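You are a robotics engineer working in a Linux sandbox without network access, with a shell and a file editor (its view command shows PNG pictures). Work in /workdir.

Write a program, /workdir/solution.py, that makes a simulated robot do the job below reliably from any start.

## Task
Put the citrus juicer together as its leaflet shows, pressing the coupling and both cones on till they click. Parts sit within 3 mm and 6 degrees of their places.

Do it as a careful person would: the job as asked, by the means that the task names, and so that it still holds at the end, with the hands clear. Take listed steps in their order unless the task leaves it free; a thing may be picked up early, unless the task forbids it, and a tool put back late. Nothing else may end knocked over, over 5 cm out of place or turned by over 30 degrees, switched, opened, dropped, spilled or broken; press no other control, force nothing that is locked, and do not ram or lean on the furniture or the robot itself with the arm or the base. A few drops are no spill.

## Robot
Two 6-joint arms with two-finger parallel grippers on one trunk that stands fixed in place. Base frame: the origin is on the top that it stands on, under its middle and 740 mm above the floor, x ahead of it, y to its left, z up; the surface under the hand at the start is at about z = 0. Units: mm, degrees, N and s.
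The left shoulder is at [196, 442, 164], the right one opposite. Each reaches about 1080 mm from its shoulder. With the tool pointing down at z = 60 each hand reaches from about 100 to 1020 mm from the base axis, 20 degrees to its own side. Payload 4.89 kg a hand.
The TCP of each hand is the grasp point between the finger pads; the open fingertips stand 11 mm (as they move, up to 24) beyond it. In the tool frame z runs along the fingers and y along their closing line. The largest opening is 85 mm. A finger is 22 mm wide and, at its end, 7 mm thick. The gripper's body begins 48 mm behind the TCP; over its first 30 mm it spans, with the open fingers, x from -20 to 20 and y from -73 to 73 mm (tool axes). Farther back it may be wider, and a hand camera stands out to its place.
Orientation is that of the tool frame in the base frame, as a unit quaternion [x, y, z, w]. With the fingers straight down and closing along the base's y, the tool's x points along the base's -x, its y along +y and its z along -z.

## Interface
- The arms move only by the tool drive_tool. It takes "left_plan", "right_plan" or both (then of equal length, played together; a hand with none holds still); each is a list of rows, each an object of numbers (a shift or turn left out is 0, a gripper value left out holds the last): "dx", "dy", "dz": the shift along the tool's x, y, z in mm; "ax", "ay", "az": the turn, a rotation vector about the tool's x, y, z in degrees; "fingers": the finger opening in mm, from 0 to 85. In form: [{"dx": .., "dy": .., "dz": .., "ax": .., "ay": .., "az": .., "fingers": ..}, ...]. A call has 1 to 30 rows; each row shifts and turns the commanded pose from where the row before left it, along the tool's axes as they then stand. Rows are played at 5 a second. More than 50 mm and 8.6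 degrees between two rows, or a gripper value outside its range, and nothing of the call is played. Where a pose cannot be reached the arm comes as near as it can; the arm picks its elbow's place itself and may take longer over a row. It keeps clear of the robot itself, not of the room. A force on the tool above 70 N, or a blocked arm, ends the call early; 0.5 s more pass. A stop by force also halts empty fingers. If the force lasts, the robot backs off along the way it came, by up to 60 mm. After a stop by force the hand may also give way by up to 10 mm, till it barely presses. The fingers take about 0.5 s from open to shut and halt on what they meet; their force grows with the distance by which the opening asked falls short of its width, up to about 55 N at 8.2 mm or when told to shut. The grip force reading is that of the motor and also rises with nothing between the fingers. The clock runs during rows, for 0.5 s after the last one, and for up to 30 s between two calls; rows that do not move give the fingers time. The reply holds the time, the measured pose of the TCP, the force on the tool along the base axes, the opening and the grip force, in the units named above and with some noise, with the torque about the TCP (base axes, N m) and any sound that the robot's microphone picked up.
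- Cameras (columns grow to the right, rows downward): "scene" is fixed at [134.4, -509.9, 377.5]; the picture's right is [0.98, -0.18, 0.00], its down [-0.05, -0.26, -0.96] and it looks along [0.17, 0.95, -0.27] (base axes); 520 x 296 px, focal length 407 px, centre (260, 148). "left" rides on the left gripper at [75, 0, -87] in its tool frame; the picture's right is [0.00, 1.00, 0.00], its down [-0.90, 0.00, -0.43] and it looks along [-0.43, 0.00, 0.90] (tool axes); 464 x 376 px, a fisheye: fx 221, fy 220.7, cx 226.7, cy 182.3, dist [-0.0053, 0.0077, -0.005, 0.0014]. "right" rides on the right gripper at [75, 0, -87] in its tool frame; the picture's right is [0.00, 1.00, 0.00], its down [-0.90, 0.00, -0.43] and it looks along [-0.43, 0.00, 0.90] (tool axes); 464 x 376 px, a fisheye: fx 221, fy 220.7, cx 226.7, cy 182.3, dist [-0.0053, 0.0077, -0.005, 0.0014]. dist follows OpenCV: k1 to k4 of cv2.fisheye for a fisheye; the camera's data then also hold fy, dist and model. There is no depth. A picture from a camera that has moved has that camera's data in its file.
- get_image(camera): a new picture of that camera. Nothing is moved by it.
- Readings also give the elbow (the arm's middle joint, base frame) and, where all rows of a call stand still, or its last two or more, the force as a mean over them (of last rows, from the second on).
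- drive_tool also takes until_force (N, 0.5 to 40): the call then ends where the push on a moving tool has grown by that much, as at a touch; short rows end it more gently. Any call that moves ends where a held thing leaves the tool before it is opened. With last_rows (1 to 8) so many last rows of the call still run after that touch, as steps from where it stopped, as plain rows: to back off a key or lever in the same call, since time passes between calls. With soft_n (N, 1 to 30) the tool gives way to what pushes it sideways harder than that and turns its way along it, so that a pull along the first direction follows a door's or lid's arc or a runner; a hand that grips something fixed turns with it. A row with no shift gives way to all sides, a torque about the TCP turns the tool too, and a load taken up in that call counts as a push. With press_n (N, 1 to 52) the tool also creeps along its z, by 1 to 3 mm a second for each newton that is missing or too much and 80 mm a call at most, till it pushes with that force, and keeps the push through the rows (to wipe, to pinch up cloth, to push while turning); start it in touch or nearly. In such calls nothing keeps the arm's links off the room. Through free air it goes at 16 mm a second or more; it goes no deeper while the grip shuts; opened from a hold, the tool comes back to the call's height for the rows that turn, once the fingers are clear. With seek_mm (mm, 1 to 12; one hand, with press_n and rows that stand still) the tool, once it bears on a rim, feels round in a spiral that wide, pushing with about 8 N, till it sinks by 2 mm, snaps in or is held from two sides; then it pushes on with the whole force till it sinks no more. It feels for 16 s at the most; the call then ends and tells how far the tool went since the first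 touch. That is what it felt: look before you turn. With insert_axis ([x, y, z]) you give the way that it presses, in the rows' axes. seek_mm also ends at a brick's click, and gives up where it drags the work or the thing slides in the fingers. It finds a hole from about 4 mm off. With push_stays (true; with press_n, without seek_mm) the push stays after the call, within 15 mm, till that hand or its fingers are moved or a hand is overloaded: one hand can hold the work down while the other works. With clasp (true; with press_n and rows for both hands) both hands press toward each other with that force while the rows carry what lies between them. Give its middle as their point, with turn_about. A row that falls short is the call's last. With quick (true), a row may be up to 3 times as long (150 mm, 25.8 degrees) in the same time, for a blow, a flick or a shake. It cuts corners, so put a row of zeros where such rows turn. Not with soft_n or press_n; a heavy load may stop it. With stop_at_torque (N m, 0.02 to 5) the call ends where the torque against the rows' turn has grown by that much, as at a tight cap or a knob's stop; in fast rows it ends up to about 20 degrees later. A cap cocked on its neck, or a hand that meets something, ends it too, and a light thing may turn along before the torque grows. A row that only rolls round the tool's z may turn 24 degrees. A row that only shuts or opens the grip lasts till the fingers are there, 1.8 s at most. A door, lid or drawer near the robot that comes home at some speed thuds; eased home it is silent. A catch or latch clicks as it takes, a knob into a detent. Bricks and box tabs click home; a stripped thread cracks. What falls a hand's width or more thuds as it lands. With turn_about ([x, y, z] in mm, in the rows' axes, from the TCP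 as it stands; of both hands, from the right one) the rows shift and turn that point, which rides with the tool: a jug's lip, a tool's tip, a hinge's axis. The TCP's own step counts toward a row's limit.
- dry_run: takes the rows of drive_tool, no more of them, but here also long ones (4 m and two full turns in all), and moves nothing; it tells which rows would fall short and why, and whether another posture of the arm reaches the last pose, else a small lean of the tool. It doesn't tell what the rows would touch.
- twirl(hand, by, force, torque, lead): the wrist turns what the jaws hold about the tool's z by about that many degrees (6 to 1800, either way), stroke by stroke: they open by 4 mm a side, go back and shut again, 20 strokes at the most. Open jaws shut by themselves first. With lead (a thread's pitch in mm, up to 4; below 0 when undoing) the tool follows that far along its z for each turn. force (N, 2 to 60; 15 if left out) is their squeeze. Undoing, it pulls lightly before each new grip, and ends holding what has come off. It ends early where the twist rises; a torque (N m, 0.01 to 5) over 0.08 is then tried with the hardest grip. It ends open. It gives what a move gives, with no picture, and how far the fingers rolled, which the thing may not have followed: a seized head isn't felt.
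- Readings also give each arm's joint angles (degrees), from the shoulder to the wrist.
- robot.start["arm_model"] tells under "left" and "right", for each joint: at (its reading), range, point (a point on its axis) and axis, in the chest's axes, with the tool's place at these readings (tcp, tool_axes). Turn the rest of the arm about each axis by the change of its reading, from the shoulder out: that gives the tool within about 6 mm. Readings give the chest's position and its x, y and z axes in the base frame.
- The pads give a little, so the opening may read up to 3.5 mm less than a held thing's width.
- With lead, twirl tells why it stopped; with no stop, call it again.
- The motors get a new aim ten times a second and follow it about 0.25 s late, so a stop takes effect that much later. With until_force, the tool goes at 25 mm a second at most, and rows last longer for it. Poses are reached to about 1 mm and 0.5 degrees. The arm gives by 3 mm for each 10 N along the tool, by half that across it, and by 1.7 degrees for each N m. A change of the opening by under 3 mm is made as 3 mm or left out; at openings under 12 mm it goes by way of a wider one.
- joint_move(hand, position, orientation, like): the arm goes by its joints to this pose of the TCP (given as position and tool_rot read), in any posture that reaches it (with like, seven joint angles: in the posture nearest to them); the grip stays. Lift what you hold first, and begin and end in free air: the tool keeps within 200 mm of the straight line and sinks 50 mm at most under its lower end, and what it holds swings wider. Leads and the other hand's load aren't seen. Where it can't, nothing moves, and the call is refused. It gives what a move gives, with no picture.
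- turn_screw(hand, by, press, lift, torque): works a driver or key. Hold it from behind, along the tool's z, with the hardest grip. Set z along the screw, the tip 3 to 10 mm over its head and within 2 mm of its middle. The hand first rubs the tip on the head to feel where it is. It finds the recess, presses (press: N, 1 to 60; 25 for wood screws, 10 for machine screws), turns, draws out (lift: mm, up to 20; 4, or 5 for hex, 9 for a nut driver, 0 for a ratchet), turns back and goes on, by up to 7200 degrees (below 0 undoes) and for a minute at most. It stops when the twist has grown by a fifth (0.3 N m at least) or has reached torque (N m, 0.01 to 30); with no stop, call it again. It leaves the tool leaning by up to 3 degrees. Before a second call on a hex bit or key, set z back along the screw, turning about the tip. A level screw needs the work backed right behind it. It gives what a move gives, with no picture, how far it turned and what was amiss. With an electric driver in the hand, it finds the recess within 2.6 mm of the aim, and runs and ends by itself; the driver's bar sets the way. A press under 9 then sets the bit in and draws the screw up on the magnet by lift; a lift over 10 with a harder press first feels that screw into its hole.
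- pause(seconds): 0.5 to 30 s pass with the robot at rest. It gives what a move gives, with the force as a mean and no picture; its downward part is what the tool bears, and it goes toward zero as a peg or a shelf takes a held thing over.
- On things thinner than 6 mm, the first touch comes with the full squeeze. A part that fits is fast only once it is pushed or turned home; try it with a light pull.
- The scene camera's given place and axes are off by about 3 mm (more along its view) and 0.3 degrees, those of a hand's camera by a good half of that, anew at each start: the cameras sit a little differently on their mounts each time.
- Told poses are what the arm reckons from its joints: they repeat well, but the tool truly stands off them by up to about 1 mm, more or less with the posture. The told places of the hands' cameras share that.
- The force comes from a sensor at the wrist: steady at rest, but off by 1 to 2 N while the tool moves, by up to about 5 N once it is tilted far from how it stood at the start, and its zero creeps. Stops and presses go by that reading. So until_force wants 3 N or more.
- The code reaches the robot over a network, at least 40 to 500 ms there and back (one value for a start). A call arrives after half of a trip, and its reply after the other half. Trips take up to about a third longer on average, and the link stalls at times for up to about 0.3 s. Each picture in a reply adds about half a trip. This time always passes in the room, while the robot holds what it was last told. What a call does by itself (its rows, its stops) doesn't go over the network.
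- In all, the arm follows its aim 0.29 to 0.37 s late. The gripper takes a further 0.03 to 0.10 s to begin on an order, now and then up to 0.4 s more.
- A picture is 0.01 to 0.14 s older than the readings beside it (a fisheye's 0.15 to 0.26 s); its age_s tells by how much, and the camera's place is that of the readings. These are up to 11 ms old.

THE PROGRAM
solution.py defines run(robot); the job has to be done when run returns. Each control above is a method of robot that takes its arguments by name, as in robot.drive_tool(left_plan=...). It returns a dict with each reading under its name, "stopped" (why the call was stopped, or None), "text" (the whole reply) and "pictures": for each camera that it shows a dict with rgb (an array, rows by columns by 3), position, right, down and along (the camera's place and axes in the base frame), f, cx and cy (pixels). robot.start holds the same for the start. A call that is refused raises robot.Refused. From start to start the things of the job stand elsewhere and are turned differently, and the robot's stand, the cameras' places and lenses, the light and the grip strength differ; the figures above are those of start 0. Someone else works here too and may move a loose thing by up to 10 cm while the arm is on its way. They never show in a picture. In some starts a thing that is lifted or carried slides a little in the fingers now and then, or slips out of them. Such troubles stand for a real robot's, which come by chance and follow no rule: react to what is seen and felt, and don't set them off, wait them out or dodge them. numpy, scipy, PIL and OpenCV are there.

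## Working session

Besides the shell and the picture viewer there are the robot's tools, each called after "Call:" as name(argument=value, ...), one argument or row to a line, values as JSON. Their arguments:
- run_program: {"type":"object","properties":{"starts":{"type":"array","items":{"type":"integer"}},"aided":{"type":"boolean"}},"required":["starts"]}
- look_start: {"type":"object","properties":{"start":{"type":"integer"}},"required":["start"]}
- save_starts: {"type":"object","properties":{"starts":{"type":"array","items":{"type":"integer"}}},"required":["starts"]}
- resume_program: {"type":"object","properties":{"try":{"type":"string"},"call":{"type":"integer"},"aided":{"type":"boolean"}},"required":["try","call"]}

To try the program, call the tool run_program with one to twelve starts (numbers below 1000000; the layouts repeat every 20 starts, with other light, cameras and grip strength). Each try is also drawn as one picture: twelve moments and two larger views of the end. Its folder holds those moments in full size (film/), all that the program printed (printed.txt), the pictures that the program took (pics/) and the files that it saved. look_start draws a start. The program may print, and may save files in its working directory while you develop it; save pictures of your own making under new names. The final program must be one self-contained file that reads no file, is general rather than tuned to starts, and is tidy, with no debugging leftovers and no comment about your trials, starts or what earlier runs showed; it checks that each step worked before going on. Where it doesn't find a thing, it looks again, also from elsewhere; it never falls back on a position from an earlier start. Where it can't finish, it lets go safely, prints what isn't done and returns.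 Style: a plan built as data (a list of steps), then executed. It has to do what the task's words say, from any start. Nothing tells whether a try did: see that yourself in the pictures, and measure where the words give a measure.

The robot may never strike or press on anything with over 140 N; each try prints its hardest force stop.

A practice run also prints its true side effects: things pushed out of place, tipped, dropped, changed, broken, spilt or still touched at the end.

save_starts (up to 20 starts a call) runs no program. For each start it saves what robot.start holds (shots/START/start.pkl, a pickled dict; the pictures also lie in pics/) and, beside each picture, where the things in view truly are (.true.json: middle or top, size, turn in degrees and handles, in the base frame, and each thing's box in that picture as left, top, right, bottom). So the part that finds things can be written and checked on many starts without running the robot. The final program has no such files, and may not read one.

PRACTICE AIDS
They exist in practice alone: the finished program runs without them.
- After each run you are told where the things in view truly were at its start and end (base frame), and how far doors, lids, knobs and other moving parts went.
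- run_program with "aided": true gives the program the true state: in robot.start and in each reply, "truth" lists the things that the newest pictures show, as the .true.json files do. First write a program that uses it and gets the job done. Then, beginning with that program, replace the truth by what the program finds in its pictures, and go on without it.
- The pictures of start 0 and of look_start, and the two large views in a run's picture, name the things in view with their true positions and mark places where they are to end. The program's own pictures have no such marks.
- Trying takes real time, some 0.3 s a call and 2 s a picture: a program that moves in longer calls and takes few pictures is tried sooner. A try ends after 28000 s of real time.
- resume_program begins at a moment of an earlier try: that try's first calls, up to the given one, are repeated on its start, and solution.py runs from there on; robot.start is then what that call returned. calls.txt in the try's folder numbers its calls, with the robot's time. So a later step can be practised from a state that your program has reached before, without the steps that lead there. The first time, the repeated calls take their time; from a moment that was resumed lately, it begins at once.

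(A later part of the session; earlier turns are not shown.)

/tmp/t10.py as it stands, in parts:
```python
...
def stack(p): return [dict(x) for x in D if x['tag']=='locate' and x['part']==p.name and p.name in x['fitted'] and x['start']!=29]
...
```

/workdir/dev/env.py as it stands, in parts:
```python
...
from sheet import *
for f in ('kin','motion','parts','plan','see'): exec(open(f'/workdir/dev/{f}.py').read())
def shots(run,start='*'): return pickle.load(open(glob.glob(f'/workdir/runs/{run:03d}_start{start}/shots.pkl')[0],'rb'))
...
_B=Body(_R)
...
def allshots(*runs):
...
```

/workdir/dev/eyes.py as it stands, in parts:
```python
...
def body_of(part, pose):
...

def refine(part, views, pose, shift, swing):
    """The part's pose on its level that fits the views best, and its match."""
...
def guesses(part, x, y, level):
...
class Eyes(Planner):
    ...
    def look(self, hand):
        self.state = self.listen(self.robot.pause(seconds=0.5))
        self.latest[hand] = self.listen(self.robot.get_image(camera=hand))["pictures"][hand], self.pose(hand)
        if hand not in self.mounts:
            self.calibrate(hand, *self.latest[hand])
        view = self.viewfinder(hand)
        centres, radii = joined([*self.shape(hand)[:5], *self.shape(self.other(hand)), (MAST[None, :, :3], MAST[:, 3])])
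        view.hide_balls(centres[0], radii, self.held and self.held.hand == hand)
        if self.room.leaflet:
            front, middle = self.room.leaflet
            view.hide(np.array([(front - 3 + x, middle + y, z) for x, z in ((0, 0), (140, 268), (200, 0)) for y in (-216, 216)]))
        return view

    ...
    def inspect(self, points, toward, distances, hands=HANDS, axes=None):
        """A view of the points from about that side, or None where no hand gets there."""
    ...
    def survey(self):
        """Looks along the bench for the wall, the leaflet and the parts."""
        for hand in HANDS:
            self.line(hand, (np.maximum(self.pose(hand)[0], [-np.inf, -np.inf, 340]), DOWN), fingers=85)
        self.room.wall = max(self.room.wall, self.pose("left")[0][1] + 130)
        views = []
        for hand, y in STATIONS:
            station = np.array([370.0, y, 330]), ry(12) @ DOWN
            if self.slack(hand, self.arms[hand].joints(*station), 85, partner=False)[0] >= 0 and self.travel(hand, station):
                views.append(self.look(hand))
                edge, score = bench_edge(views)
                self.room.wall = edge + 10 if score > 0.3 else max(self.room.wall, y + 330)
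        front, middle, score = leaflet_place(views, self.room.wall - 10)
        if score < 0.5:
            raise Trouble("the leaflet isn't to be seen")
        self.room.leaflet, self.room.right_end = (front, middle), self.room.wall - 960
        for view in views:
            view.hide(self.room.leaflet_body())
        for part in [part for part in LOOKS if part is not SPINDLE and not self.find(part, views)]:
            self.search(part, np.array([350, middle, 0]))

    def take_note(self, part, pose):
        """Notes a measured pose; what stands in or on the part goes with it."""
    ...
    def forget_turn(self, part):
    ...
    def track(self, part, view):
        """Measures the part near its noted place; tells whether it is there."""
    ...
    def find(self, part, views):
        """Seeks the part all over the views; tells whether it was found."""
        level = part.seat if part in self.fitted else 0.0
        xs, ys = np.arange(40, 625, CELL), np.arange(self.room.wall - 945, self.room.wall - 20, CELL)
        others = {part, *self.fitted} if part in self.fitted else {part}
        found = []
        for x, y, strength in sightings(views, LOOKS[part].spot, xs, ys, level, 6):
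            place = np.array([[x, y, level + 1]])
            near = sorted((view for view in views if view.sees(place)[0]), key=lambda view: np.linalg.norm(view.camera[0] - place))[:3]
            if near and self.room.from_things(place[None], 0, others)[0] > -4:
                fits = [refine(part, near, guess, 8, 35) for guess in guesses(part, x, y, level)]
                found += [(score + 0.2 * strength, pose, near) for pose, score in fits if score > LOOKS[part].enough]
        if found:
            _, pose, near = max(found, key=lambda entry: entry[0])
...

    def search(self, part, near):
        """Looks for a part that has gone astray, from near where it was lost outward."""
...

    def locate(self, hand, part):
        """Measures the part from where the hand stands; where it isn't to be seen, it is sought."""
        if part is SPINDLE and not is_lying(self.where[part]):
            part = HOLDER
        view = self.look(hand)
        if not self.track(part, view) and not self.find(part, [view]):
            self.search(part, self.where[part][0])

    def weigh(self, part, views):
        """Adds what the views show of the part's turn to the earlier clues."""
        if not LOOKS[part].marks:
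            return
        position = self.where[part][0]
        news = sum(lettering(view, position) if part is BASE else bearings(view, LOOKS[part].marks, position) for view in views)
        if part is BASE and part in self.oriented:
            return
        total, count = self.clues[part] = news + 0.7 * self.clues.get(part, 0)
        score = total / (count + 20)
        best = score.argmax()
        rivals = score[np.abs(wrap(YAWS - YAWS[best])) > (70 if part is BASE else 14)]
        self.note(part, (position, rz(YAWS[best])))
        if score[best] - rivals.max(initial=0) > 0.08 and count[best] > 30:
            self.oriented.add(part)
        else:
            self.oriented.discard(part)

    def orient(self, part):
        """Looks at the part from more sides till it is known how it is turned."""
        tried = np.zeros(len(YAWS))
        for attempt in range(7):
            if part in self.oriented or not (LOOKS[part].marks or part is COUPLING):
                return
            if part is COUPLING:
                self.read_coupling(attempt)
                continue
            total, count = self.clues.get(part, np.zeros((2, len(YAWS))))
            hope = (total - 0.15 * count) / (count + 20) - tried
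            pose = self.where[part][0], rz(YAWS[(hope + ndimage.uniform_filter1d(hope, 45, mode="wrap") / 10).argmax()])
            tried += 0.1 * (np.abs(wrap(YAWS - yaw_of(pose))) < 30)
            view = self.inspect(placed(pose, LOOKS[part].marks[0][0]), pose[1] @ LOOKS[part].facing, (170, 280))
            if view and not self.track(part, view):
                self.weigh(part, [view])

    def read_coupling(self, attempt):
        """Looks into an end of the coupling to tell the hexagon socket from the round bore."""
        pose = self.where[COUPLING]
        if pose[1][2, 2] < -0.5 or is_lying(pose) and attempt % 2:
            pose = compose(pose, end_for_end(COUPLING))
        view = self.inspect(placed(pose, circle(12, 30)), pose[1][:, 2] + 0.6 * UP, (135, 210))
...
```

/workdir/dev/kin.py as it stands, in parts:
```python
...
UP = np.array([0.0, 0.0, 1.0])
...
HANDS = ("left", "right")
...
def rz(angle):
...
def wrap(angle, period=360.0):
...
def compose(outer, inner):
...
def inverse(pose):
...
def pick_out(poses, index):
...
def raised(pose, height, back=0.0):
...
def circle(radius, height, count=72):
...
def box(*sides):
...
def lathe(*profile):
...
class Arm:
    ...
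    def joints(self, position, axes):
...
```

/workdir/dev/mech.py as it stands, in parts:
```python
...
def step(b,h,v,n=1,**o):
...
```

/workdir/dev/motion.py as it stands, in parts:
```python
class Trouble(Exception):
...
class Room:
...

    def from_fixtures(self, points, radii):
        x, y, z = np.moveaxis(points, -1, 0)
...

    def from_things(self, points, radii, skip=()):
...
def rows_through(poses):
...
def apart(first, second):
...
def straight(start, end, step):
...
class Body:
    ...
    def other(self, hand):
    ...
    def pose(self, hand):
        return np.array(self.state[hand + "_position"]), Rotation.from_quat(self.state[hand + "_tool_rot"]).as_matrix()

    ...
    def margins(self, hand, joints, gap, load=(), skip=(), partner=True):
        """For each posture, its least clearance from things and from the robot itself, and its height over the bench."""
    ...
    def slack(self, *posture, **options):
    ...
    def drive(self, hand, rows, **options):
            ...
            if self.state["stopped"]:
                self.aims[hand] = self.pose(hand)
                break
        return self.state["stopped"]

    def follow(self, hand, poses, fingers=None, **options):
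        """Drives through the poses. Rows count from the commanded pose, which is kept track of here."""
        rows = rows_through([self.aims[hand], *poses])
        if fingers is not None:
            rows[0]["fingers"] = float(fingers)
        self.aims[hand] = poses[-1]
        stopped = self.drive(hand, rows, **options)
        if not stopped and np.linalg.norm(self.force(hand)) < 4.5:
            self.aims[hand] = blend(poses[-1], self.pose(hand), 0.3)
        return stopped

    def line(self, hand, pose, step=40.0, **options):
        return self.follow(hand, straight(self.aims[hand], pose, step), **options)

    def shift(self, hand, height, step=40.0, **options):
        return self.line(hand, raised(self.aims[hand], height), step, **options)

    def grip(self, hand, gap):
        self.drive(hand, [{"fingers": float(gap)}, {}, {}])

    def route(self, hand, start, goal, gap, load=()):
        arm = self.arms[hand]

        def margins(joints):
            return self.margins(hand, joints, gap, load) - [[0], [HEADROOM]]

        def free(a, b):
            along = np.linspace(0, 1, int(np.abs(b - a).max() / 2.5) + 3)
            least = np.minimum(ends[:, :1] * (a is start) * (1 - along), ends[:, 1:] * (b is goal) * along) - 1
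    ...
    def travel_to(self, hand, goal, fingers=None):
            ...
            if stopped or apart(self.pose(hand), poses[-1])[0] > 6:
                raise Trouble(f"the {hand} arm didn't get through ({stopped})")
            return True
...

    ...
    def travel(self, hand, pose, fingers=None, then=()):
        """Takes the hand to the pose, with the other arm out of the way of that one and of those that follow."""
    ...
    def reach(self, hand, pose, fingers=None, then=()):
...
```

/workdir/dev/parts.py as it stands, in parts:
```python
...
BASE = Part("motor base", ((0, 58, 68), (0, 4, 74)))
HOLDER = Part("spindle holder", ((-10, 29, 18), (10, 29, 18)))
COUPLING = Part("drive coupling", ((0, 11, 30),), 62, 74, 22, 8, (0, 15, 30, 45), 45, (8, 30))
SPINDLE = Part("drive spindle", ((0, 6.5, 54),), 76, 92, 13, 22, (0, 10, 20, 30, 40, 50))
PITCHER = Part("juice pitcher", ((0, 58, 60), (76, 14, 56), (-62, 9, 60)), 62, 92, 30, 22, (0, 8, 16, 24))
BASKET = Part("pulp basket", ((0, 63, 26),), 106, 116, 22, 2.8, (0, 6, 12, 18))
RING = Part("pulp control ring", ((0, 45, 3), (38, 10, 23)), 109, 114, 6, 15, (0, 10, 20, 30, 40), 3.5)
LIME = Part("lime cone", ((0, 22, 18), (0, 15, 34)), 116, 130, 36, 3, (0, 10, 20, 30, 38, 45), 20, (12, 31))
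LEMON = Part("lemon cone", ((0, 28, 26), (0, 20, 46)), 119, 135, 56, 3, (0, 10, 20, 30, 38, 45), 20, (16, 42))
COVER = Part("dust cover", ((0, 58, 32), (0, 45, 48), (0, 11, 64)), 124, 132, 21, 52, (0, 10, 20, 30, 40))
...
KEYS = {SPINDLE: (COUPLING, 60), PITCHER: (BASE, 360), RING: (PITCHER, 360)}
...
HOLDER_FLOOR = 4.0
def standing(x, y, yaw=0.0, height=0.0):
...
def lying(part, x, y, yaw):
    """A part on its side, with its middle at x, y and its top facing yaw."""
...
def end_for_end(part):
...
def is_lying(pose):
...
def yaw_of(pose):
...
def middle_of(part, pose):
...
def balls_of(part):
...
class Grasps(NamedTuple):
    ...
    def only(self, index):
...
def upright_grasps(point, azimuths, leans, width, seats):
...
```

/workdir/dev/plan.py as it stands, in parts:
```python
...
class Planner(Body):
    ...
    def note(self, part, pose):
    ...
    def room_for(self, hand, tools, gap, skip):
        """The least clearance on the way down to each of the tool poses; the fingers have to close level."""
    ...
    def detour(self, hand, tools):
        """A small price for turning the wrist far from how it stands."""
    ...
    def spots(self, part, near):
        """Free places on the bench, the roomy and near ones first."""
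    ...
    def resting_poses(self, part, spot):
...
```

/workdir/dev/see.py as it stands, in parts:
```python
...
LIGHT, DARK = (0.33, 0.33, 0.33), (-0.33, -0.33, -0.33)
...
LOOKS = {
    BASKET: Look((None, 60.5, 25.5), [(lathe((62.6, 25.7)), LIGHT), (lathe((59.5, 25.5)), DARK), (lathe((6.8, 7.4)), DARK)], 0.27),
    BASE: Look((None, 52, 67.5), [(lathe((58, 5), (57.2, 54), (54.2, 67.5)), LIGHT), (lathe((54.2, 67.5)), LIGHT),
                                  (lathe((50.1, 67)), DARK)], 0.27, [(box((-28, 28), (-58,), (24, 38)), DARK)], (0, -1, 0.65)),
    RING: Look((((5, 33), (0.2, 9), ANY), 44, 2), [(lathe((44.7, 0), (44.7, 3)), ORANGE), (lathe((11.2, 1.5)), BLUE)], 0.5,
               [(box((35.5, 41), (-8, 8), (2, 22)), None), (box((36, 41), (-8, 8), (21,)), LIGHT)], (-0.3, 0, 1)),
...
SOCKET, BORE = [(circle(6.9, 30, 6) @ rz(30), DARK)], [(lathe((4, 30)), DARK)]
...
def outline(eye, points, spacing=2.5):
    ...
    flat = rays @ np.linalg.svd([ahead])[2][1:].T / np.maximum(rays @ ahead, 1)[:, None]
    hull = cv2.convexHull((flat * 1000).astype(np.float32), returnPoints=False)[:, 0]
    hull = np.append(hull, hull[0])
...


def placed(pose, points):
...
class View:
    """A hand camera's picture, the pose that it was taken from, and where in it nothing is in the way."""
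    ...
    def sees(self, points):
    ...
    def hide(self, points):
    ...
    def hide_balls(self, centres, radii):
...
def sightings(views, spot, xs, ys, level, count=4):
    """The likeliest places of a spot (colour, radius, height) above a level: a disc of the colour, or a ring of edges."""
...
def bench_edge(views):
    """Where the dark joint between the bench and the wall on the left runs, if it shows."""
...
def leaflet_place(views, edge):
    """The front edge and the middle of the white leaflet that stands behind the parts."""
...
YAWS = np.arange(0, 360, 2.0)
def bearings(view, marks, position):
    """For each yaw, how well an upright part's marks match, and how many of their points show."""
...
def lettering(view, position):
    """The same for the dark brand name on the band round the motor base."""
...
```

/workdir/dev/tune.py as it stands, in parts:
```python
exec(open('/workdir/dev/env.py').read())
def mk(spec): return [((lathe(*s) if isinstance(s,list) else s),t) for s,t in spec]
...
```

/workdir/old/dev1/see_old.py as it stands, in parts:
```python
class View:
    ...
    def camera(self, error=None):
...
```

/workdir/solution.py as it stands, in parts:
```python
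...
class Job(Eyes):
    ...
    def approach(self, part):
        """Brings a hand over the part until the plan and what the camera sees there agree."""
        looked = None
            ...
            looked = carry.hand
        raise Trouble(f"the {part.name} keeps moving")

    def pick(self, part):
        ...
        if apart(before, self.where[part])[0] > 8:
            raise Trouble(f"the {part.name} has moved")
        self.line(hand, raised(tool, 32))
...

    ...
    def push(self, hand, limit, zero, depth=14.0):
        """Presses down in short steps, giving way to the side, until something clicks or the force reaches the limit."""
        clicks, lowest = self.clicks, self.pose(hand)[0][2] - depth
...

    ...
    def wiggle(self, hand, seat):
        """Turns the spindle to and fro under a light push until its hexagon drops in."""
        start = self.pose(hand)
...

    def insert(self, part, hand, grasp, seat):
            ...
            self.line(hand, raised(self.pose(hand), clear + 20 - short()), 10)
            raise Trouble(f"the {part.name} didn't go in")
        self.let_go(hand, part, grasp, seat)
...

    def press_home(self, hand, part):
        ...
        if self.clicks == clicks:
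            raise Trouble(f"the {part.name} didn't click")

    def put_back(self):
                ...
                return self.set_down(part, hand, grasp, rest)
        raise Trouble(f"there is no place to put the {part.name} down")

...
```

```bash
cd /workdir && python3 - <<'EOF'
s=open('dev/motion.py').read()
s=s.replace('''    def from_fixtures(self''','''    def leaflet_body(self):
        front, middle = self.leaflet
        return np.array([(front - 3 + x, middle + y, z) for x, z in ((0, 0), (140, 268), (200, 0)) for y in (-216, 216)])

    def from_fixtures(self''')
a=s.index('    def follow('); b=s.index('    def route(')
s=s[:a]+'''    def follow(self, hand, poses, fingers=None, **options):
        """Drives through the poses. Rows count from the commanded pose, which is kept track of here."""
        rows = rows_through([self.aims[hand], *poses])
        if fingers is not None:
            rows[0]["fingers"] = float(fingers)
        self.aims[hand] = poses[-1]
        return self.drive(hand, rows, **options)

    def line(self, hand, pose, step=40.0, fingers=None):
        if self.follow(hand, straight(self.aims[hand], pose, step), fingers):
            raise Trouble(f"the {hand} arm was stopped on its way")

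    def shift(self, hand, height, step=40.0):
        self.line(hand, raised(self.aims[hand], height), step)

    def feel(self, hand, pose, step):
        """Moves toward the pose until something is touched; tells whether it was."""
        return bool(self.follow(hand, straight(self.aims[hand], pose, step), until_force=3.5))

    def settle(self, hand):
        """Lets a free hand come to rest, so that further moves count from where it truly is."""
        self.state = self.listen(self.robot.pause(seconds=0.5))
        self.aims[hand] = self.pose(hand)

    def grip(self, hand, gap):
        self.drive(hand, [{"fingers": float(gap)}, {}, {}])

'''+s[b:]
s=s.replace('''                raise Trouble(f"the {hand} arm didn't get through ({stopped})")''','''                self.aims[hand] = self.pose(hand)
                raise Trouble(f"the {hand} arm was stopped on its way")''')
open('dev/motion.py','w').write(s)

s=open('dev/eyes.py').read()
s=s.replace("        self.state = self.listen(self.robot.pause(seconds=0.5))\n","        self.settle(hand)\n")
s=s.replace("view.hide_balls(centres[0], radii, self.held and self.held.hand == hand)","view.hide_balls(centres[0], radii)")
s=s.replace('''            front, middle = self.room.leaflet
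            view.hide(np.array([(front - 3 + x, middle + y, z) for x, z in ((0, 0), (140, 268), (200, 0)) for y in (-216, 216)]))
''','''            view.hide(self.room.leaflet_body())
''')
s=s.replace("others = {part, *self.fitted} if part in self.fitted else {part}","others = self.fitted if part in self.fitted else (part, SPINDLE)")
s=s.replace('''        if part is SPINDLE and not is_lying(self.where[part]):
            part = HOLDER
        view = self.look(hand)
''','''        part = self.stand_in(part)
        view = self.look(hand)
''')
s=s.replace('''    def locate(self''','''    def stand_in(self, part):
        """The bright spindle hardly shows when it stands, so it is measured by what it stands in."""
        if part is not SPINDLE or is_lying(self.where[part]):
            return part
        return HOLDER if self.where[part][0][2] < HOLDER.height else BASE

    def sight(self, part, hands=HANDS, axes=None):
        """Measures the part from above its noted place; returns the view that showed it."""
        for _ in range(3):
            view = self.inspect(body_of(part, self.where[part]), UP, (170, 290), hands, axes)
            if view and (self.track(part, view) or self.find(part, [view])):
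                return view
        return None

    def locate(self''')
a=s.index('    def weigh(')
s=s[:a]+'''    def weigh(self, part, views):
        """Adds what the views show of the part's turn to the earlier clues."""
        if not LOOKS[part].marks or part is BASE and part in self.oriented:
            return
        position = self.where[part][0]
        news = sum(lettering(view, position) if part is BASE else bearings(view, LOOKS[part].marks, position) for view in views)
        total, count = self.clues[part] = news + 0.7 * self.clues.get(part, 0)
        score = total / (count + 20)
        best = score.argmax()
        rivals = score[np.abs(wrap(YAWS - YAWS[best])) > (70 if part is BASE else 14)]
        sure = score[best] - rivals.max(initial=0) > 0.08 and count[best] > 30
        if sure or part not in self.oriented:
            self.note(part, (position, rz(YAWS[best])))
        if sure:
            self.oriented.add(part)

    def orient(self, part):
        """Looks at the part from more sides till it is known how it is turned."""
        tried = np.zeros(len(YAWS))
        for attempt in range(7):
            if part in self.oriented:
                break
            if part is COUPLING:
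                self.read_coupling(attempt)
            elif LOOKS[part].marks:
                total, count = self.clues.get(part, np.zeros((2, len(YAWS))))
                hope = (total - 0.15 * count) / (count + 20) - tried
                pose = self.where[part][0], rz(YAWS[(hope + ndimage.uniform_filter1d(hope, 45, mode="wrap") / 10).argmax()])
                tried += 0.1 * (np.abs(wrap(YAWS - yaw_of(pose))) < 30)
                view = self.inspect(placed(pose, LOOKS[part].marks[0][0]), pose[1] @ LOOKS[part].facing, (170, 280))
                if view and not self.track(part, view) and not self.sight(part):
                    self.search(part, pose[0])
        self.oriented.add(part)

    def read_coupling(self, attempt):
        """Looks into an end of the coupling to tell the hexagon socket from the round bore."""
        pose = self.where[COUPLING]
        if pose[1][2, 2] < -0.5 or is_lying(pose) and attempt % 2:
            pose = compose(pose, end_for_end(COUPLING))
        view = self.inspect(placed(pose, circle(12, 30)), pose[1][:, 2] + 0.6 * UP, (135, 210))
        if view is None:
            return
        seen, score = fit([view], LOOKS[COUPLING].outlines, pose, np.eye(2, 6) * 5)
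        socket, hexagon = fit([view], SOCKET, seen, [[1.5, 0, 0, 0, 0, 0], [0, 1.5, 0, 0, 0, 0], [0, 0, 0, 0, 0, 30]])
        bore = fit([view], BORE, seen, np.eye(2, 6) * 1.5)[1]
        if score < 0.4:
            if not self.sight(COUPLING):
                self.search(COUPLING, pose[0])
        elif abs(hexagon - bore) > 0.15:
            pose = pose if is_lying(pose) else (pose[0], socket[1])
            self.note(COUPLING, pose if hexagon > bore or COUPLING in self.fitted else compose(pose, end_for_end(COUPLING)))
            self.oriented.add(COUPLING)
'''
open('dev/eyes.py','w').write(s)
EOF
cat > dev/job.py <<'EOF'


class Held(NamedTuple):
    hand: str
    part: Part
    grasp: Grasps


class Job(Eyes):
    def __init__(self, robot):
        super().__init__(robot)
        self.corrected = set()

    def approach(self, part):
        """Brings a hand over the part until the plan and what the camera sees there agree."""
        looked = None
        for _ in range(6):
            if part in KEYS:
                self.orient(KEYS[part][0])
            self.orient(part)
            carry = self.choose(part)
            tool = compose(self.where[part], carry.grasp.tools)
            hover = raised(tool, 45, 45)
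            if looked == carry.hand and max(apart(self.pose(looked), hover)) < 12:
                return carry
            self.reach(carry.hand, hover, carry.grasp.opening, [tool])
            self.locate(carry.hand, part)
            looked = carry.hand
        raise Trouble(f"the {part.name} keeps moving")

    def pick(self, part):
        hand, grasp, goal, to_seat = self.approach(part)
        self.line(hand, raised(compose(self.where[part], grasp.tools), 45), fingers=grasp.opening)
        if not self.track(self.stand_in(part), self.look(hand)):
            raise Trouble(f"the {part.name} has moved")
        pose = self.where[part]
        tool = compose(pose, grasp.tools)
        self.line(hand, raised(tool, 36))
        self.feel(hand, tool, 4)
        miss = (self.pose(hand)[0] - tool[0]) @ tool[1]
        if np.linalg.norm(miss) < 3:
            self.grip(hand, 0)
        if abs(self.gap(hand) - grasp.width) > 3.5:
            self.grip(hand, grasp.opening)
            self.shift(hand, 80, 20)
            self.forget_turn(part)
            self.locate(hand, part)
            if part is SPINDLE and apart(pose, self.where[part])[0] < 3:
                self.search(part, pose[0])
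            raise Trouble(f"the fingers didn't get hold of the {part.name}")
        grasp = grasp._replace(tools=compose(grasp.tools, (miss * [1, 0, 1], np.eye(3))))
        balls = balls_of(part)
        self.loads[hand] = np.column_stack([(balls[:, :3] - grasp.tools[0]) @ grasp.tools[1], balls[:, 3]])
        self.held = Held(hand, part, grasp)
        del self.room.posts[part]
        self.shift(hand, 32, 8)
        self.shift(hand, 78, 26)
        self.check_hold()
        return goal, to_seat

    def holds(self):
        return self.gap(self.held.hand) > self.held.grasp.width - 4

    def check_hold(self):
        if not self.holds():
            raise Trouble(f"the {self.held.part.name} slipped out of the fingers")

    def let_go(self, pose):
        hand, part, grasp = self.held
        self.grip(hand, grasp.width + 8)
        self.loads[hand], self.held = (), None
        self.note(part, pose)
        self.clues.pop(part, None)
        self.shift(hand, 45, 12)

    def set_down(self, rest):
        hand, part, grasp = self.held
        tool = compose(rest, grasp.tools)
        self.reach(hand, raised(tool, 110), then=[tool])
        self.line(hand, raised(tool, 25), 25)
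        self.feel(hand, raised(tool, -4), 2)
        self.check_hold()
        self.let_go(rest)

    def put_back(self):
        """Empties the hand: sets its part down on a free place, or notes where it fell."""
        hand, part, grasp = self.held
        self.grip(hand, 0)
        pose = compose(self.pose(hand), inverse(grasp.tools))
        if not self.holds():
            self.loads[hand], self.held = (), None
            self.where[part] = pose
            self.grip(hand, grasp.width + 8)
            return self.shift(hand, 50, 12)
        if self.room.from_things(pose[0][None, None], 0)[0] < 0:
            self.shift(hand, 90, 10)
        rests = [rest for spot in self.spots(part, self.where[part][0])[:60] for rest in self.resting_poses(part, spot)]
        if part is COUPLING:
            rests += [standing(*middle_of(part, rest)[:2], yaw_of(rest)) for rest in rests]
        if part is SPINDLE:
            holder = self.where[HOLDER]
            rests = [standing(*holder[0][:2], yaw_of(holder) + yaw, HOLDER_FLOOR) for yaw in range(0, 360, 60)] + rests
        for rest in rests:
            if self.worth(hand, part, rest, grasp.only(None))[0] > -np.inf:
                return self.set_down(rest)
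        raise Trouble(f"there is no place to put the {part.name} down")

    def retrieve(self, part):
        """Finds a part that has fallen: in the seat or the holder under it, or else on the bench."""
        fell = self.where[part][0]
        self.forget_turn(part)
        if part is SPINDLE and np.linalg.norm((fell - self.where[HOLDER][0])[:2]) < 5:
            return self.take_note(HOLDER, self.where[HOLDER])
        if np.linalg.norm((fell - self.where[BASE][0])[:2]) < (5 if part is SPINDLE else 30):
            self.note(part, standing(*self.where[BASE][0][:2], yaw_of(self.where[part]), part.seat))
            if part is SPINDLE or self.sight(part):
                return
            del self.room.posts[part]
        self.search(part, fell)

    def push(self, hand, limit, zero, depth):
        """Presses down in short steps, giving way to the side, until something clicks or the force reaches the limit."""
        clicks, lowest = self.clicks, self.pose(hand)[0][2] - depth
        for _ in range(int(limit / 3 + depth)):
            force = self.force(hand) - zero
            if self.clicks > clicks or force[2] > limit or self.pose(hand)[0][2] < lowest:
                break
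            position, axes = self.aims[hand]
            if self.follow(hand, [(position + np.append(0.1 * force[:2], -min(limit / 4, 1.5)), axes)]):
                break
        self.follow(hand, straight(self.aims[hand], raised(self.pose(hand), 0.2), 5))

    def sink(self, tool, zero):
        """Lowers the held part until it bears on something; returns how far it is short of its seat."""
        hand, part, _ = self.held
        position, axes = self.aims[hand]
        self.feel(hand, (np.append(position[:2], tool[0][2] - 4), axes), min(part.bears / 4, 2.5))
        self.check_hold()
        short = self.pose(hand)[0][2] - tool[0][2]
        if short > 1.5:
            self.push(hand, min(part.bears, 10), zero, short + 1)
        return self.pose(hand)[0][2] - tool[0][2]

    def wiggle(self, tool, zero):
        """Turns the spindle to and fro under a light push until its hexagon drops in."""
        hand, part, grasp = self.held
        start = self.pose(hand)
        spindle = compose(raised(start, -2), inverse(grasp.tools))
        for angle in (*range(0, 36, 5), *range(28, -36, -7), -21, -14, -7, 0):
            pose = compose((spindle[0], rz(angle) @ spindle[1]), grasp.tools)
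            if self.slack(hand, self.arms[hand].joints(*pose), self.gap(hand), skip=self.fitted)[0] > -3:
                self.line(hand, pose)
            if self.pose(hand)[0][2] < start[0][2] - 1.2:
                break
        return self.sink(tool, zero)

    def tap_about(self, tool, zero, entered):
        """Taps the held part down at places ever farther from the aim until it goes in."""
        hand, part, _ = self.held
        rim = self.pose(hand)[0][2]
        for count in range(1, 45):
            rim = max(rim, self.pose(hand)[0][2])
            above = max(rim, tool[0][2] + part.entry - part.seat) + 2
            spot = tool[0] + 0.5 * math.sqrt(count) * rz(137.5 * count)[:, 0]
            stops = [(self.aims[hand][0], above)] * 2 + [(spot, above)] * 2 + [(spot, rim + 0.5)] + [(spot, rim - 1.3)] * 2
            self.follow(hand, [(np.append(place[:2], height), tool[1]) for place, height in stops])
            self.check_hold()
            if self.pose(hand)[0][2] < rim - 0.7 and self.sink(tool, zero) < entered:
                break
        return self.pose(hand)[0][2] - tool[0][2]

    def insert(self, seat):
        """Puts the held part into its seat; tells whether it clicked."""
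        hand, part, grasp = self.held
        host = BASKET if BASKET in self.fitted else BASE
        if not self.sight(host, [hand], seat[1] @ grasp.tools[1]):
            self.search(host, self.where[host][0])
        if np.linalg.norm((self.where[host][0] - seat[0])[:2]) > 10:
            raise Trouble("the juicer has moved")
        seat = np.append(self.where[host][0][:2], part.seat), seat[1]
        tool = compose(seat, grasp.tools)
        clear = max(done.seat + done.height for done in self.fitted) + 14 - part.seat
        self.reach(hand, raised(tool, max(clear, 70)), then=[tool])
        self.line(hand, raised(tool, clear), 25)
        self.settle(hand)
        self.check_hold()
        zero, clicks, entered = self.force(hand), self.clicks, 0.65 * (part.entry - part.seat)
        self.line(hand, raised(tool, clear - 2))
        self.feel(hand, raised(tool, part.entry - part.seat + 4), 4)
        short = self.sink(tool, zero)
        if part is SPINDLE and entered < short < 14.5:
            short = self.wiggle(tool, zero)
        if short > entered:
            short = self.tap_about(tool, zero, entered)
        if part.click_at and self.clicks == clicks and short < entered:
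            self.push(hand, part.bears, zero, short + 6)
        if not -3.5 < short < (entered if part.click_at else min(entered, 4)):
            self.line(hand, raised(self.pose(hand), clear + 20 - short), 10)
            raise Trouble(f"the {part.name} didn't go in")
        self.let_go((seat[0], compose(self.pose(hand), inverse(grasp.tools))[1] if part is SPINDLE else seat[1]))
        return self.clicks > clicks

    def press_home(self, part):
        """Presses on the part's top with the fingertips until it clicks."""
        gap, height = part.click_at
        presses = upright_grasps((0, 0, height), range(0, 360, 15), part.leans, gap, False)
        tools = compose(self.where[part], presses.tools)
        worth = {hand: self.room_for(hand, tools, gap, [part, *self.fitted]) - presses.prices - self.detour(hand, tools)
                 - np.linalg.norm(self.pose(hand)[0] - self.where[part][0]) / 30 for hand in HANDS}
        hand = max(HANDS, key=lambda hand: worth[hand].max())
        tool = pick_out(tools, worth[hand].argmax())
        self.reach(hand, raised(tool, 45), gap, [tool])
        self.settle(hand)
        zero, clicks = self.force(hand), self.clicks
        self.line(hand, raised(tool, 18))
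        self.feel(hand, raised(tool, -4), 2.5)
        self.push(hand, 55, zero, 12)
        self.shift(hand, 45)
        if self.clicks == clicks:
            raise Trouble(f"the {part.name} didn't click")

    def check_seat(self, part):
        """Looks whether the part sits in the juicer; one that is a little off is set once more."""
        seat = self.where[part]
        view = self.sight(self.stand_in(part))
        if view is None:
            del self.room.posts[part]
        if view is None or abs(self.where[part][0][2] - part.seat) > 1:
            raise Trouble(f"the {part.name} isn't in its seat")
        if not part.click_at and part not in self.corrected:
            distance, angle = apart(seat, self.where[part])
            if distance > 3.5 or angle > 4.5:
                self.corrected.add(part)
                raise Trouble(f"the {part.name} sits askew")

    def fit(self, part):
        for _ in range(10):
            try:
                if self.held:
                    self.put_back()
                if part not in self.room.posts:
                    self.retrieve(part)
                goal, to_seat = self.pick(part)
                if not to_seat:
                    self.set_down(goal)
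                    continue
                if not self.insert(goal) and part.click_at:
                    self.press_home(part)
                self.check_seat(part)
                self.fitted.append(part)
                if part is COUPLING:
                    self.forget_turn(part)
                return
            except Trouble as trouble:
                print(f"Trying again: {trouble}.")
        raise Trouble(f"the {part.name} couldn't be fitted")

    def stand_clear(self):
        if self.held:
            self.put_back()
        for hand in HANDS:
            if self.pose(hand)[0][2] < 260:
                self.travel(hand, raised(self.pose(hand), 260 - self.pose(hand)[0][2]))


PLAN = [
    ("find the parts", Job.survey),
    ("press the drive coupling onto the motor base", Job.fit, COUPLING),
    ("put the drive spindle into the coupling", Job.fit, SPINDLE),
    ("set the juice pitcher on the base", Job.fit, PITCHER),
    ("hang the pulp basket into the pitcher", Job.fit, BASKET),
    ("lay the pulp control ring into the basket", Job.fit, RING),
    ("press the lime cone onto the spindle", Job.fit, LIME),
    ("press the lemon cone onto the lime cone", Job.fit, LEMON),
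    ("put the dust cover on", Job.fit, COVER),
]


def run(robot):
    job = Job(robot)
    left = list(PLAN)
    try:
        while left:
            _, step, *arguments = left[0]
            step(job, *arguments)
            left.pop(0)
    except (Trouble, robot.Refused) as trouble:
        print(f"Stopped: {trouble}.")
    try:
        job.stand_clear()
    except (Trouble, robot.Refused) as trouble:
        print(f"The hands aren't clear: {trouble}.")
    for words, *_ in left:
        print(f"Not done: {words}.")
EOF
cat > dev/truth.py <<'EOF'

TN={BASE:'juicer motor base',HOLDER:'spindle holder',**{p:p.name for p in (COUPLING,SPINDLE,PITCHER,BASKET,RING,LIME,LEMON,COVER)}}
LOOSE=(COUPLING,SPINDLE,PITCHER,BASKET,RING,LIME,LEMON,COVER)
def truepose(T,part):
    t=T[TN[part]]; c=np.array(t['centre'],float)
    if part in (COUPLING,SPINDLE) and 45<t['tilt']<135: return lying(part,c[0],c[1],t['yaw'])
    if part is PITCHER: c-=9.4*rz(t['yaw'])[:,0]
    z=c[2]-part.height/2
    if abs(z)<1.1: z=0
    return standing(c[0],c[1],t['yaw'],z)
EOF
cat > dev/aid.py <<'EOF'


# ---------------- development logging (not part of the final program)
import pickle,sys,traceback,time as _time
class Dev(Job):
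    def __init__(s,robot):
        super().__init__(robot); s.T={}; s.shots=[]; s.seen=set(); s.truth(robot.start); s.depth=0; s.stack=[]
    def say(s,*a): print('%4.0f'%s.state['time_s'],' '*s.depth,*a)
    def truth(s,r):
        s.seen={t['name'] for t in r.get('truth') or []}
        for t in r.get('truth') or []: s.T[t['name']]=t
    def listen(s,r):
        if r.get('heard'): s.say('heard',r['heard'])
        if r.get('stopped') and 'as much as was asked' not in r['stopped']: s.say('STOPPED',r['stopped'][:170])
        if r.get('pictures'): s.truth(r)
        return super().listen(r)
    def look(s,h):
        v=super().look(h)
        s.shots.append(dict(tag=' '.join(s.stack),hand=h,pic=s.latest[h][0],mount=s.mounts[h],shown=np.packbits(v.shown),truth=dict(s.T),seen=s.seen,fitted=[p.name for p in s.fitted],
            where={p.name:q for p,q in s.where.items()},held=s.held and (s.held[1].name,s.held[2].tools),state={k:v for k,v in s.state.items() if k not in('pictures','truth','text')}))
        s.say('look',len(s.shots)-1,h[0],v.camera[0].round())
        return v
    def err(s,part):
        q=s.where.get(part)
        if q is None: return ''
        m=middle_of(part,q); out='at %s yaw %.0f%s'%(m.round(1),yaw_of(q),' lying' if is_lying(q) else '')
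        if TN[part] in s.seen:
            t=truepose(s.T,part); d=m-middle_of(part,t); a=wrap(yaw_of(q)-yaw_of(t))
            out+=' ERR %s yaw %.0f tilt %s'%(d.round(1),a,s.T[TN[part]]['tilt'])
        return out
    def follow(s,h,poses,fingers=None,**o):
        r=super().follow(h,poses,fingers,**o)
        if s.stack and s.stack[-1].split(':')[0] in('push','tap_about','wiggle','sink'): s.say('.',s.pose(h)[0].round(1),s.force(h),s.gap(h))
        return r
    def grip(s,h,g):
        super().grip(h,g); s.say('grip',h[0],g,'->',s.gap(h),s.pose(h)[0].round(1),s.force(h))
    def route(s,h,*a):
        r=super().route(h,*a)
        if r is None: s.say('NOROUTE',h,np.round(a[0]),np.round(a[1]),s.margins(h,[a[0],a[1]],*a[2:]).round().tolist(),'other',s.joints(s.other(h)))
        return r
    def in_reach(s,*a):
        r=super().in_reach(*a)
        if not r: s.say('OUT OF REACH')
        return r
    def choose(s,part):
        c=super().choose(part); t=compose(s.where[part],c.grasp.tools)
        s.say('choose',c.hand,'seat' if c.to_seat else 'stage %s'%c.goal[0].round(),'lean %.0f'%math.degrees(math.acos(min(1,-t[1][2,2]))),'w',c.grasp.width); return c
def _wrap(name,after=None):
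    f=getattr(Job,name)
    def g(s,*a,**k):
        part=next((x for x in a if isinstance(x,Part)),None) or (s.held and name in('insert','put_back','set_down') and s.held.part) or None
        if not after: s.say(name,part.name if part else '')
        s.stack.append(name+(':'+part.name.split()[-2 if part in (LIME,LEMON) else -1] if part else '')); s.depth+=1
        try: r=f(s,*a,**k)
        finally: s.stack.pop(); s.depth-=1
        if after: s.say(name,part.name if part else '',after(s,part,r,a))
        return r
    setattr(Dev,name,g)
for n in 'fit pick insert press_home put_back set_down retrieve search check_seat push wiggle tap_about'.split(): _wrap(n)
_scores=[]
_fit=fit
def fit(*a,**k):
    r=_fit(*a,**k); _scores.append(round(float(r[1]),2)); return r
_wrap('track',lambda s,p,r,a:f'{r} {_scores[-1]} '+s.err(p))
_wrap('find',lambda s,p,r,a:f'{r} '+s.err(p))
_wrap('orient',lambda s,p,r,a:s.err(p))
_wrap('read_coupling',lambda s,p,r,a:f'{_scores[-3:]} {COUPLING in s.oriented} '+s.err(COUPLING))
_wrap('calibrate',lambda s,p,r,a:f'{_scores[-1]} {s.mounts[a[0]].round(1)}')
_wrap('sink',lambda s,p,r,a:'short %.1f'%r)
_wrap('inspect',lambda s,p,r,a:'' if r else 'NO VANTAGE')
_wrap('survey',lambda s,p,r,a:f'wall {s.room.wall} leaflet {s.room.leaflet}')
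_wrap('make_room',lambda s,p,r,a:'' if r else 'NO ROOM')
_say=Dev.say
Dev.say=lambda s,*a:None if a[0] in('make_room','inspect') and not a[-1] else _say(s,*a)
def devrun(robot,body):
    out=sys.stdout; sys.stdout=open('log.txt','w',buffering=1); np.set_printoptions(suppress=True,linewidth=200)
    job=Dev(robot); t0=_time.process_time()
    try: body(job); print('DONE')
    except Trouble as e: print('TROUBLE',e)
    except Exception: print(traceback.format_exc())
    finally:
        print('cpu %.0f'%(_time.process_time()-t0)); pickle.dump(job.shots,open('shots.pkl','wb')); sys.stdout=out
def whole(job):
    try:
        for _,step,*a in PLAN: getattr(job,step.__name__)(*a)
    finally: job.stand_clear()
EOF
cat > dev/exp.py <<'EOF'
def run(robot): devrun(robot,whole)
EOF
cat > mk.sh <<'EOF'
#!/bin/bash
cd /workdir; CORE="dev/kin.py dev/motion.py dev/parts.py dev/plan.py dev/see.py dev/eyes.py dev/job.py"
if [ "$1" = final ]; then cat $CORE > solution.py; else cat $CORE dev/truth.py dev/aid.py ${1:-dev/exp.py} > solution.py; fi
python3 -c "import ast;ast.parse(open('solution.py').read())"; wc -l solution.py
EOF
./mk.sh
python3 - <<'EOF'
s=open('/workdir/dev/env.py').read()
s=s.replace("('kin','motion','parts','plan','see')","('kin','motion','parts','plan','see','eyes','job')")
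import re
s=re.sub(r"PADS=.*\n","",s)
s+='''
def NV(x):
    h=x['hand']; _B.state=x['state']; v=View(x['pic'],_B.pose(h),x['mount']); v.shown=np.unpackbits(x['shown'])[:v.shown.size].reshape(v.shown.shape); return v
is_upright=lambda p:p[1][2,2]>0.9
'''
open('/workdir/dev/env.py','w').write(s)
EOF
cat > /tmp/t11.py <<'EOF'
exec(open('/workdir/dev/env.py').read())
class Fake:
    start=_start
    def pause(s,seconds): return s.x['state']
    def get_image(s,camera): return {'pictures':{camera:s.x['pic']}}
for s,S in allshots(9,10,11,21):
    X=[x for x in S if x['tag']=='survey']; T={}
    for x in X: T.update(x['truth'])
    R=Fake(); E=Eyes(R); views=[]; t0=time.time()
    for x in X:
        R.x=x; views.append(E.look(x['hand'])); edge,sc=bench_edge(views)
        E.room.wall=edge+10 if sc>0.3 else max(E.room.wall,x['state'][x['hand']+'_position'][1]+330)
    f,m,sc=leaflet_place(views,E.room.wall-10); E.room.leaflet=(f,m); E.room.right_end=E.room.wall-960
    for v in views: v.hide(E.room.leaflet_body())
    out=[]
    for p in LOOKS:
        if p is SPINDLE: continue
        if not E.find(p,views): out.append(p.name+' MISSING'); continue
        t=truepose(T,p); d=np.linalg.norm(middle_of(p,E.where[p])-middle_of(p,t))
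        if d>5: out.append('%s off %.0f'%(p.name,d))
        if p in (RING,PITCHER,BASE):
            a=wrap(yaw_of(E.where[p])-yaw_of(t))
            if p in E.oriented and abs(a)>2.5 or p not in E.oriented and p is not BASE: out.append('%s yaw %.0f %s'%(p.name,a,p in E.oriented))
    print(s,'wall',E.room.wall,[E.mounts[h].round(1) for h in HANDS],out,'%.1fs'%(time.time()-t0),flush=True)
EOF
python3 /tmp/t11.py
```

```text
1548 solution.py
0 wall 806.0 [array([ 76.3,   1.4, -89.3]), array([ 76.9,   0.9, -90.4])] [] 3.2s
5 wall 1007.0 [array([ 75.8,  -1.1, -90.7]), array([ 75.5,   0.7, -88.9])] [] 3.6s
9 wall 1052.0 [array([ 77.5,   0.9, -92.9]), array([ 74.4,  -0.1, -86.7])] ['juice pitcher yaw 130 False'] 3.6s
1 wall 554.0 [array([ 74.4,   0.4, -87.8]), array([ 76.3,   0.7, -87.3])] [] 2.8s
10 wall 551.0 [array([ 76.3,   0.6, -89.4]), array([ 73.8,   1.3, -88.4])] ['pulp basket MISSING', 'pulp control ring yaw -1 False'] 2.5s
11 wall 857.0 [array([ 74.6,  -0.5, -84.2]), array([ 75.5,  -1. , -89.2])] [] 3.3s
2 wall 551.0 [array([ 77.2,   0.8, -90. ]), array([ 72.7,   1.2, -88.4])] [] 2.3s
3 wall 851.0 [array([ 73.7,   0.5, -86.5]), array([ 73.4,   0.6, -86.1])] [] 3.4s
4 wall 752.0 [array([ 72.9,   0.9, -87.7]), array([ 73.3,   0.5, -90.4])] [] 3.0s
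6 wall 647.0 [array([ 75.2,   2.8, -88.9]), array([ 74. ,  -0.8, -89.4])] ['pulp basket MISSING'] 2.7s
7 wall 548.0 [array([ 76.6,  -0.3, -90.9]), array([ 76.1,   1.2, -91.3])] ['pulp basket MISSING'] 2.5s
8 wall 551.0 [array([ 75.4,   1.7, -91.4]), array([ 76.7,   1.2, -88.6])] ['pulp basket MISSING'] 2.6s
12 wall 551.0 [array([ 75.1,   0.9, -87.1]), array([ 73. ,   0.8, -88.6])] ['pulp basket MISSING'] 2.4s
13 wall 551.0 [array([ 77.1,   0.5, -89.4]), array([ 73.6,   1.1, -89.4])] [] 2.0s
14 wall 953.0 [array([ 75.4,   0.6, -85.9]), array([ 72.9,   1.2, -88.2])] [] 2.7s
15 wall 650.0 [array([ 76.2,   1.1, -88.8]), array([ 75.9,   0.8, -89.8])] ['pulp basket MISSING'] 2.9s
16 wall 857.0 [array([ 73.6,   0.6, -88.1]), array([ 73.4,   2.6, -86.9])] [] 2.9s
17 wall 854.0 [array([ 77.1,   0.7, -90.1]), array([ 74.7,   1.2, -85.1])] [] 3.1s
18 wall 551.0 [array([ 72.3,   1.8, -85.2]), array([ 74.2,   0. , -87.3])] [] 2.7s
19 wall 953.0 [array([ 75.8,   1. , -89.8]), array([ 72.7,   0.1, -85.8])] [] 3.4s
20 wall 809.0 [array([ 74.9,  -0.9, -90.2]), array([ 73.2,   1. , -87.9])] ['dust cover off 6'] 3.1s
22 wall 551.0 [array([ 75. ,   0.4, -87. ]), array([ 72.8,   2.1, -88.6])] [] 2.1s
23 wall 857.0 [array([ 73. ,   1.4, -88.9]), array([ 73.9,  -1. , -87.3])] [] 3.8s
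24 wall 752.0 [array([ 75. ,   1.6, -87. ]), array([ 76. ,  -1.2, -87.3])] [] 3.3s
25 wall 1007.0 [array([ 75.2,  -0.1, -88. ]), array([ 76.5,   1.5, -88.8])] [] 3.8s
26 wall 653.0 [array([ 76.3,   2.4, -90.8]), array([ 74.4,   0.5, -86.1])] [] 2.9s
27 wall 551.0 [array([ 73.3,  -1. , -86. ]), array([ 74.3,   2.5, -91.1])] ['juice pitcher yaw 1 False'] 3.0s
28 wall 551.0 [array([ 74.8,   1.1, -86.3]), array([ 73.3,   1.7, -89.9])] [] 3.0s
29 wall 1052.0 [array([ 75.7,  -0.8, -89.3]), array([ 77.1,   0.1, -91.5])] ['juice pitcher yaw 134 False'] 3.6s
31 wall 854.0 [array([ 74.8,  -0.2, -88.5]), array([ 74.3,  -0.5, -89.9])] [] 3.4s
32 wall 554.0 [array([ 75.5,   0.1, -87.9]), array([ 75.1,   0.2, -88. ])] ['pulp basket MISSING'] 2.6s
37 wall 854.0 [array([ 74.4,  -1. , -87.2]), array([ 75.2,  -0.3, -89.9])] [] 3.3s
```

```bash
cd /workdir && wc -l dev/{kin,motion,parts,plan,see,eyes,job}.py && cat > /tmp/t12.py <<'EOF'
exec(open('/workdir/dev/env.py').read())
class Fake:
    start=_start
    def pause(s,seconds): return s.x['state']
    def get_image(s,camera): return {'pictures':{camera:s.x['pic']}}
TR={p:[] for p in LOOKS}; FA={p:[] for p in LOOKS}
for s,S in allshots(9,10,11,21):
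    X=[x for x in S if x['tag']=='survey']; T={}
    for x in X: T.update(x['truth'])
    R=Fake(); E=Eyes(R); views=[]; t0=time.time()
    for x in X:
        R.x=x; views.append(E.look(x['hand'])); edge,sc=bench_edge(views)
        E.room.wall=edge+10 if sc>0.3 else max(E.room.wall,x['state'][x['hand']+'_position'][1]+330)
    f,m,sc=leaflet_place(views,E.room.wall-10); E.room.leaflet=(f,m); E.room.right_end=E.room.wall-960
    for v in views: v.hide(E.room.leaflet_body())
    xs, ys = np.arange(40, 625, CELL), np.arange(E.room.wall - 945, E.room.wall - 20, CELL)
    for p in LOOKS:
        if p is SPINDLE: continue
        t=truepose(T,p)
        for x,y,st in sightings(views,LOOKS[p].spot,xs,ys,0,6):
            place=np.array([[x,y,1.]]); near = sorted((view for view in views if view.sees(place)[0]), key=lambda view: np.linalg.norm(view.camera[0] - place))[:3]
            if not near: continue
            q,sc=max((refine(p,near,g,8,35) for g in guesses(p,x,y,0)),key=lambda r:r[1])
            m=middle_of(p,q)
            on=[o.name for o in TN if o is not p and np.linalg.norm((truepose(T,o)[0]-m)[:2])<o.radius]
            if np.linalg.norm(m-middle_of(p,t))<9: TR[p].append((round(sc,2),round(st,2),s))
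            else: FA[p].append((round(sc,2),round(st,2),s,on[0][-6:] if on else (x,y)))
for p in TR: print(p.name,len(TR[p]),'true',[tuple(map(float,r)) for r in sorted(TR[p])[:3]],'\n    false',str(sorted(FA[p],key=lambda r:-r[0])[:4]).replace('np.float64','').replace('np.float32',''))
EOF
python3 /tmp/t12.py
```

```text
  175 dev/kin.py
  262 dev/motion.py
  134 dev/parts.py
  104 dev/plan.py
  246 dev/see.py
  236 dev/eyes.py
  294 dev/job.py
 1451 total
pulp basket 32 true [(0.21, 1.1799999475479126, 6.0), (0.22, 1.3600000143051147, 15.0), (0.23, 1.1699999570846558, 12.0)] 
    false [((0.11), (0.42), 1, 'itcher'), ((0.11), (0.45), 3, 'itcher'), ((0.1), (0.33), 6, 'itcher'), ((0.1), (0.45), 15, 'itcher')]
motor base 32 true [(0.27, 1.059999942779541, 7.0), (0.31, 1.0700000524520874, 18.0), (0.4, 1.0499999523162842, 3.0)] 
    false [((0.17), (0.33), 15, 'basket'), ((0.15), (0.36), 1, 'basket'), ((0.15), (0.41), 10, 'basket'), ((0.15), (0.43), 8, 'basket')]
pulp control ring 32 true [(0.7, 0.8600000143051147, 31.0), (0.78, 0.9300000071525574, 37.0), (0.84, 0.9200000166893005, 23.0)] 
    false [((0.2), (0.12), 27, 'holder'), ((0.18), (0.0), 10, 'basket'), ((0.18), (0.0), 10, 'r base'), ((0.18), (0.12), 18, 'holder')]
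lemon cone 32 true [(0.77, 0.9100000262260437, 7.0), (0.77, 0.9300000071525574, 19.0), (0.78, 0.8999999761581421, 8.0)] 
    false [((0.5), (0.0), 37, 'holder'), ((0.39), (0.0), 15, 'e cone'), ((0.37), (0.0), 11, 'holder'), ((0.37), (0.0), 11, 'holder')]
lime cone 32 true [(0.78, 0.9100000262260437, 37.0), (0.79, 0.8999999761581421, 18.0), (0.8, 0.8799999952316284, 20.0)] 
    false [((0.49), (0.0), 29, 'n cone'), ((0.28), (0.63), 13, ((622.0), (491.0))), ((0.27), (0.36), 18, ' cover'), ((0.27), (0.35), 27, ' cover')]
dust cover 32 true [(0.72, 0.8600000143051147, 15.0), (0.72, 0.9100000262260437, 23.0), (0.73, 0.8299999833106995, 7.0)] 
    false [((0.45), (0.4), 8, ((469.0), (-124.0))), ((0.44), (0.27), 25, ((469.0), (572.0))), ((0.42), (0.46), 28, ((469.0), (-124.0))), ((0.38), (0.29), 15, ((466.0), (77.0)))]
spindle holder 32 true [(0.62, 0.7900000214576721, 31.0), (0.63, 0.7900000214576721, 23.0), (0.65, 0.7699999809265137, 15.0)] 
    false [((0.38), (0.07), 25, 'n cone'), ((0.36), (0.1), 18, 'n cone'), ((0.33), (0.08), 4, 'n cone'), ((0.32), (0.08), 26, 'n cone')]
drive coupling 32 true [(0.66, 0.8299999833106995, 23.0), (0.67, 0.8899999856948853, 6.0), (0.69, 0.8399999737739563, 10.0)] 
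    false [((0.6), (0.5), 13, ((103.0), (353.0))), ((0.59), (0.48), 2, ((94.0), (350.0))), ((0.58), (0.58), 18, ((106.0), (-355.0))), ((0.58), (0.58), 28, ((109.0), (-355.0)))]
juice pitcher 32 true [(0.19, 0.6899999976158142, 7.0), (0.21, 0.8700000047683716, 8.0), (0.22, 0.75, 10.0)] 
    false [((0.14), (0.51), 0, 'r base'), ((0.14), (0.32), 11, 'r base'), ((0.14), (0.62), 4, 'r base'), ((0.14), (0.34), 6, 'basket')]
drive spindle 0 true [] 
    false []
```

```bash
cd /workdir && python3 - <<'EOF'
exec(open('/workdir/dev/env.py').read())
print([a.root for a in _B.arms.values()])
s=open('dev/see.py').read()
s=s.replace("(lathe((6.8, 7.4)), DARK)], 0.27)","(lathe((6.8, 7.4)), DARK)], 0.17)").replace("DARK)], 0.27, [(box((-28","DARK)], 0.21, [(box((-28")
open('dev/see.py','w').write(s)
s=open('dev/eyes.py').read()
s=s.replace('''            if near and self.room.from_things(place[None], 0, others)[0] > -4:
''','''            from_arms = min(math.dist(arm.root[:2], (x, y)) for arm in self.arms.values())
            if near and strength > 0.35 and from_arms > 110 and self.room.from_things(place[None], 0, others)[0] > -4:
''')
open('dev/eyes.py','w').write(s)
EOF
cat > dev/exp_look.py <<'EOF'
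def body(j):
    j.survey(); j.orient(BASE); j.orient(PITCHER); j.orient(RING); j.orient(COUPLING)
    for a in (0,1): j.oriented.discard(COUPLING); j.read_coupling(a)
def run(robot): devrun(robot,body)
EOF
./mk.sh dev/exp_look.py
```

```text
[array([ 60. , 420.1, 164. ]), array([  60. , -419.9,  164. ])]
1552 solution.py
```

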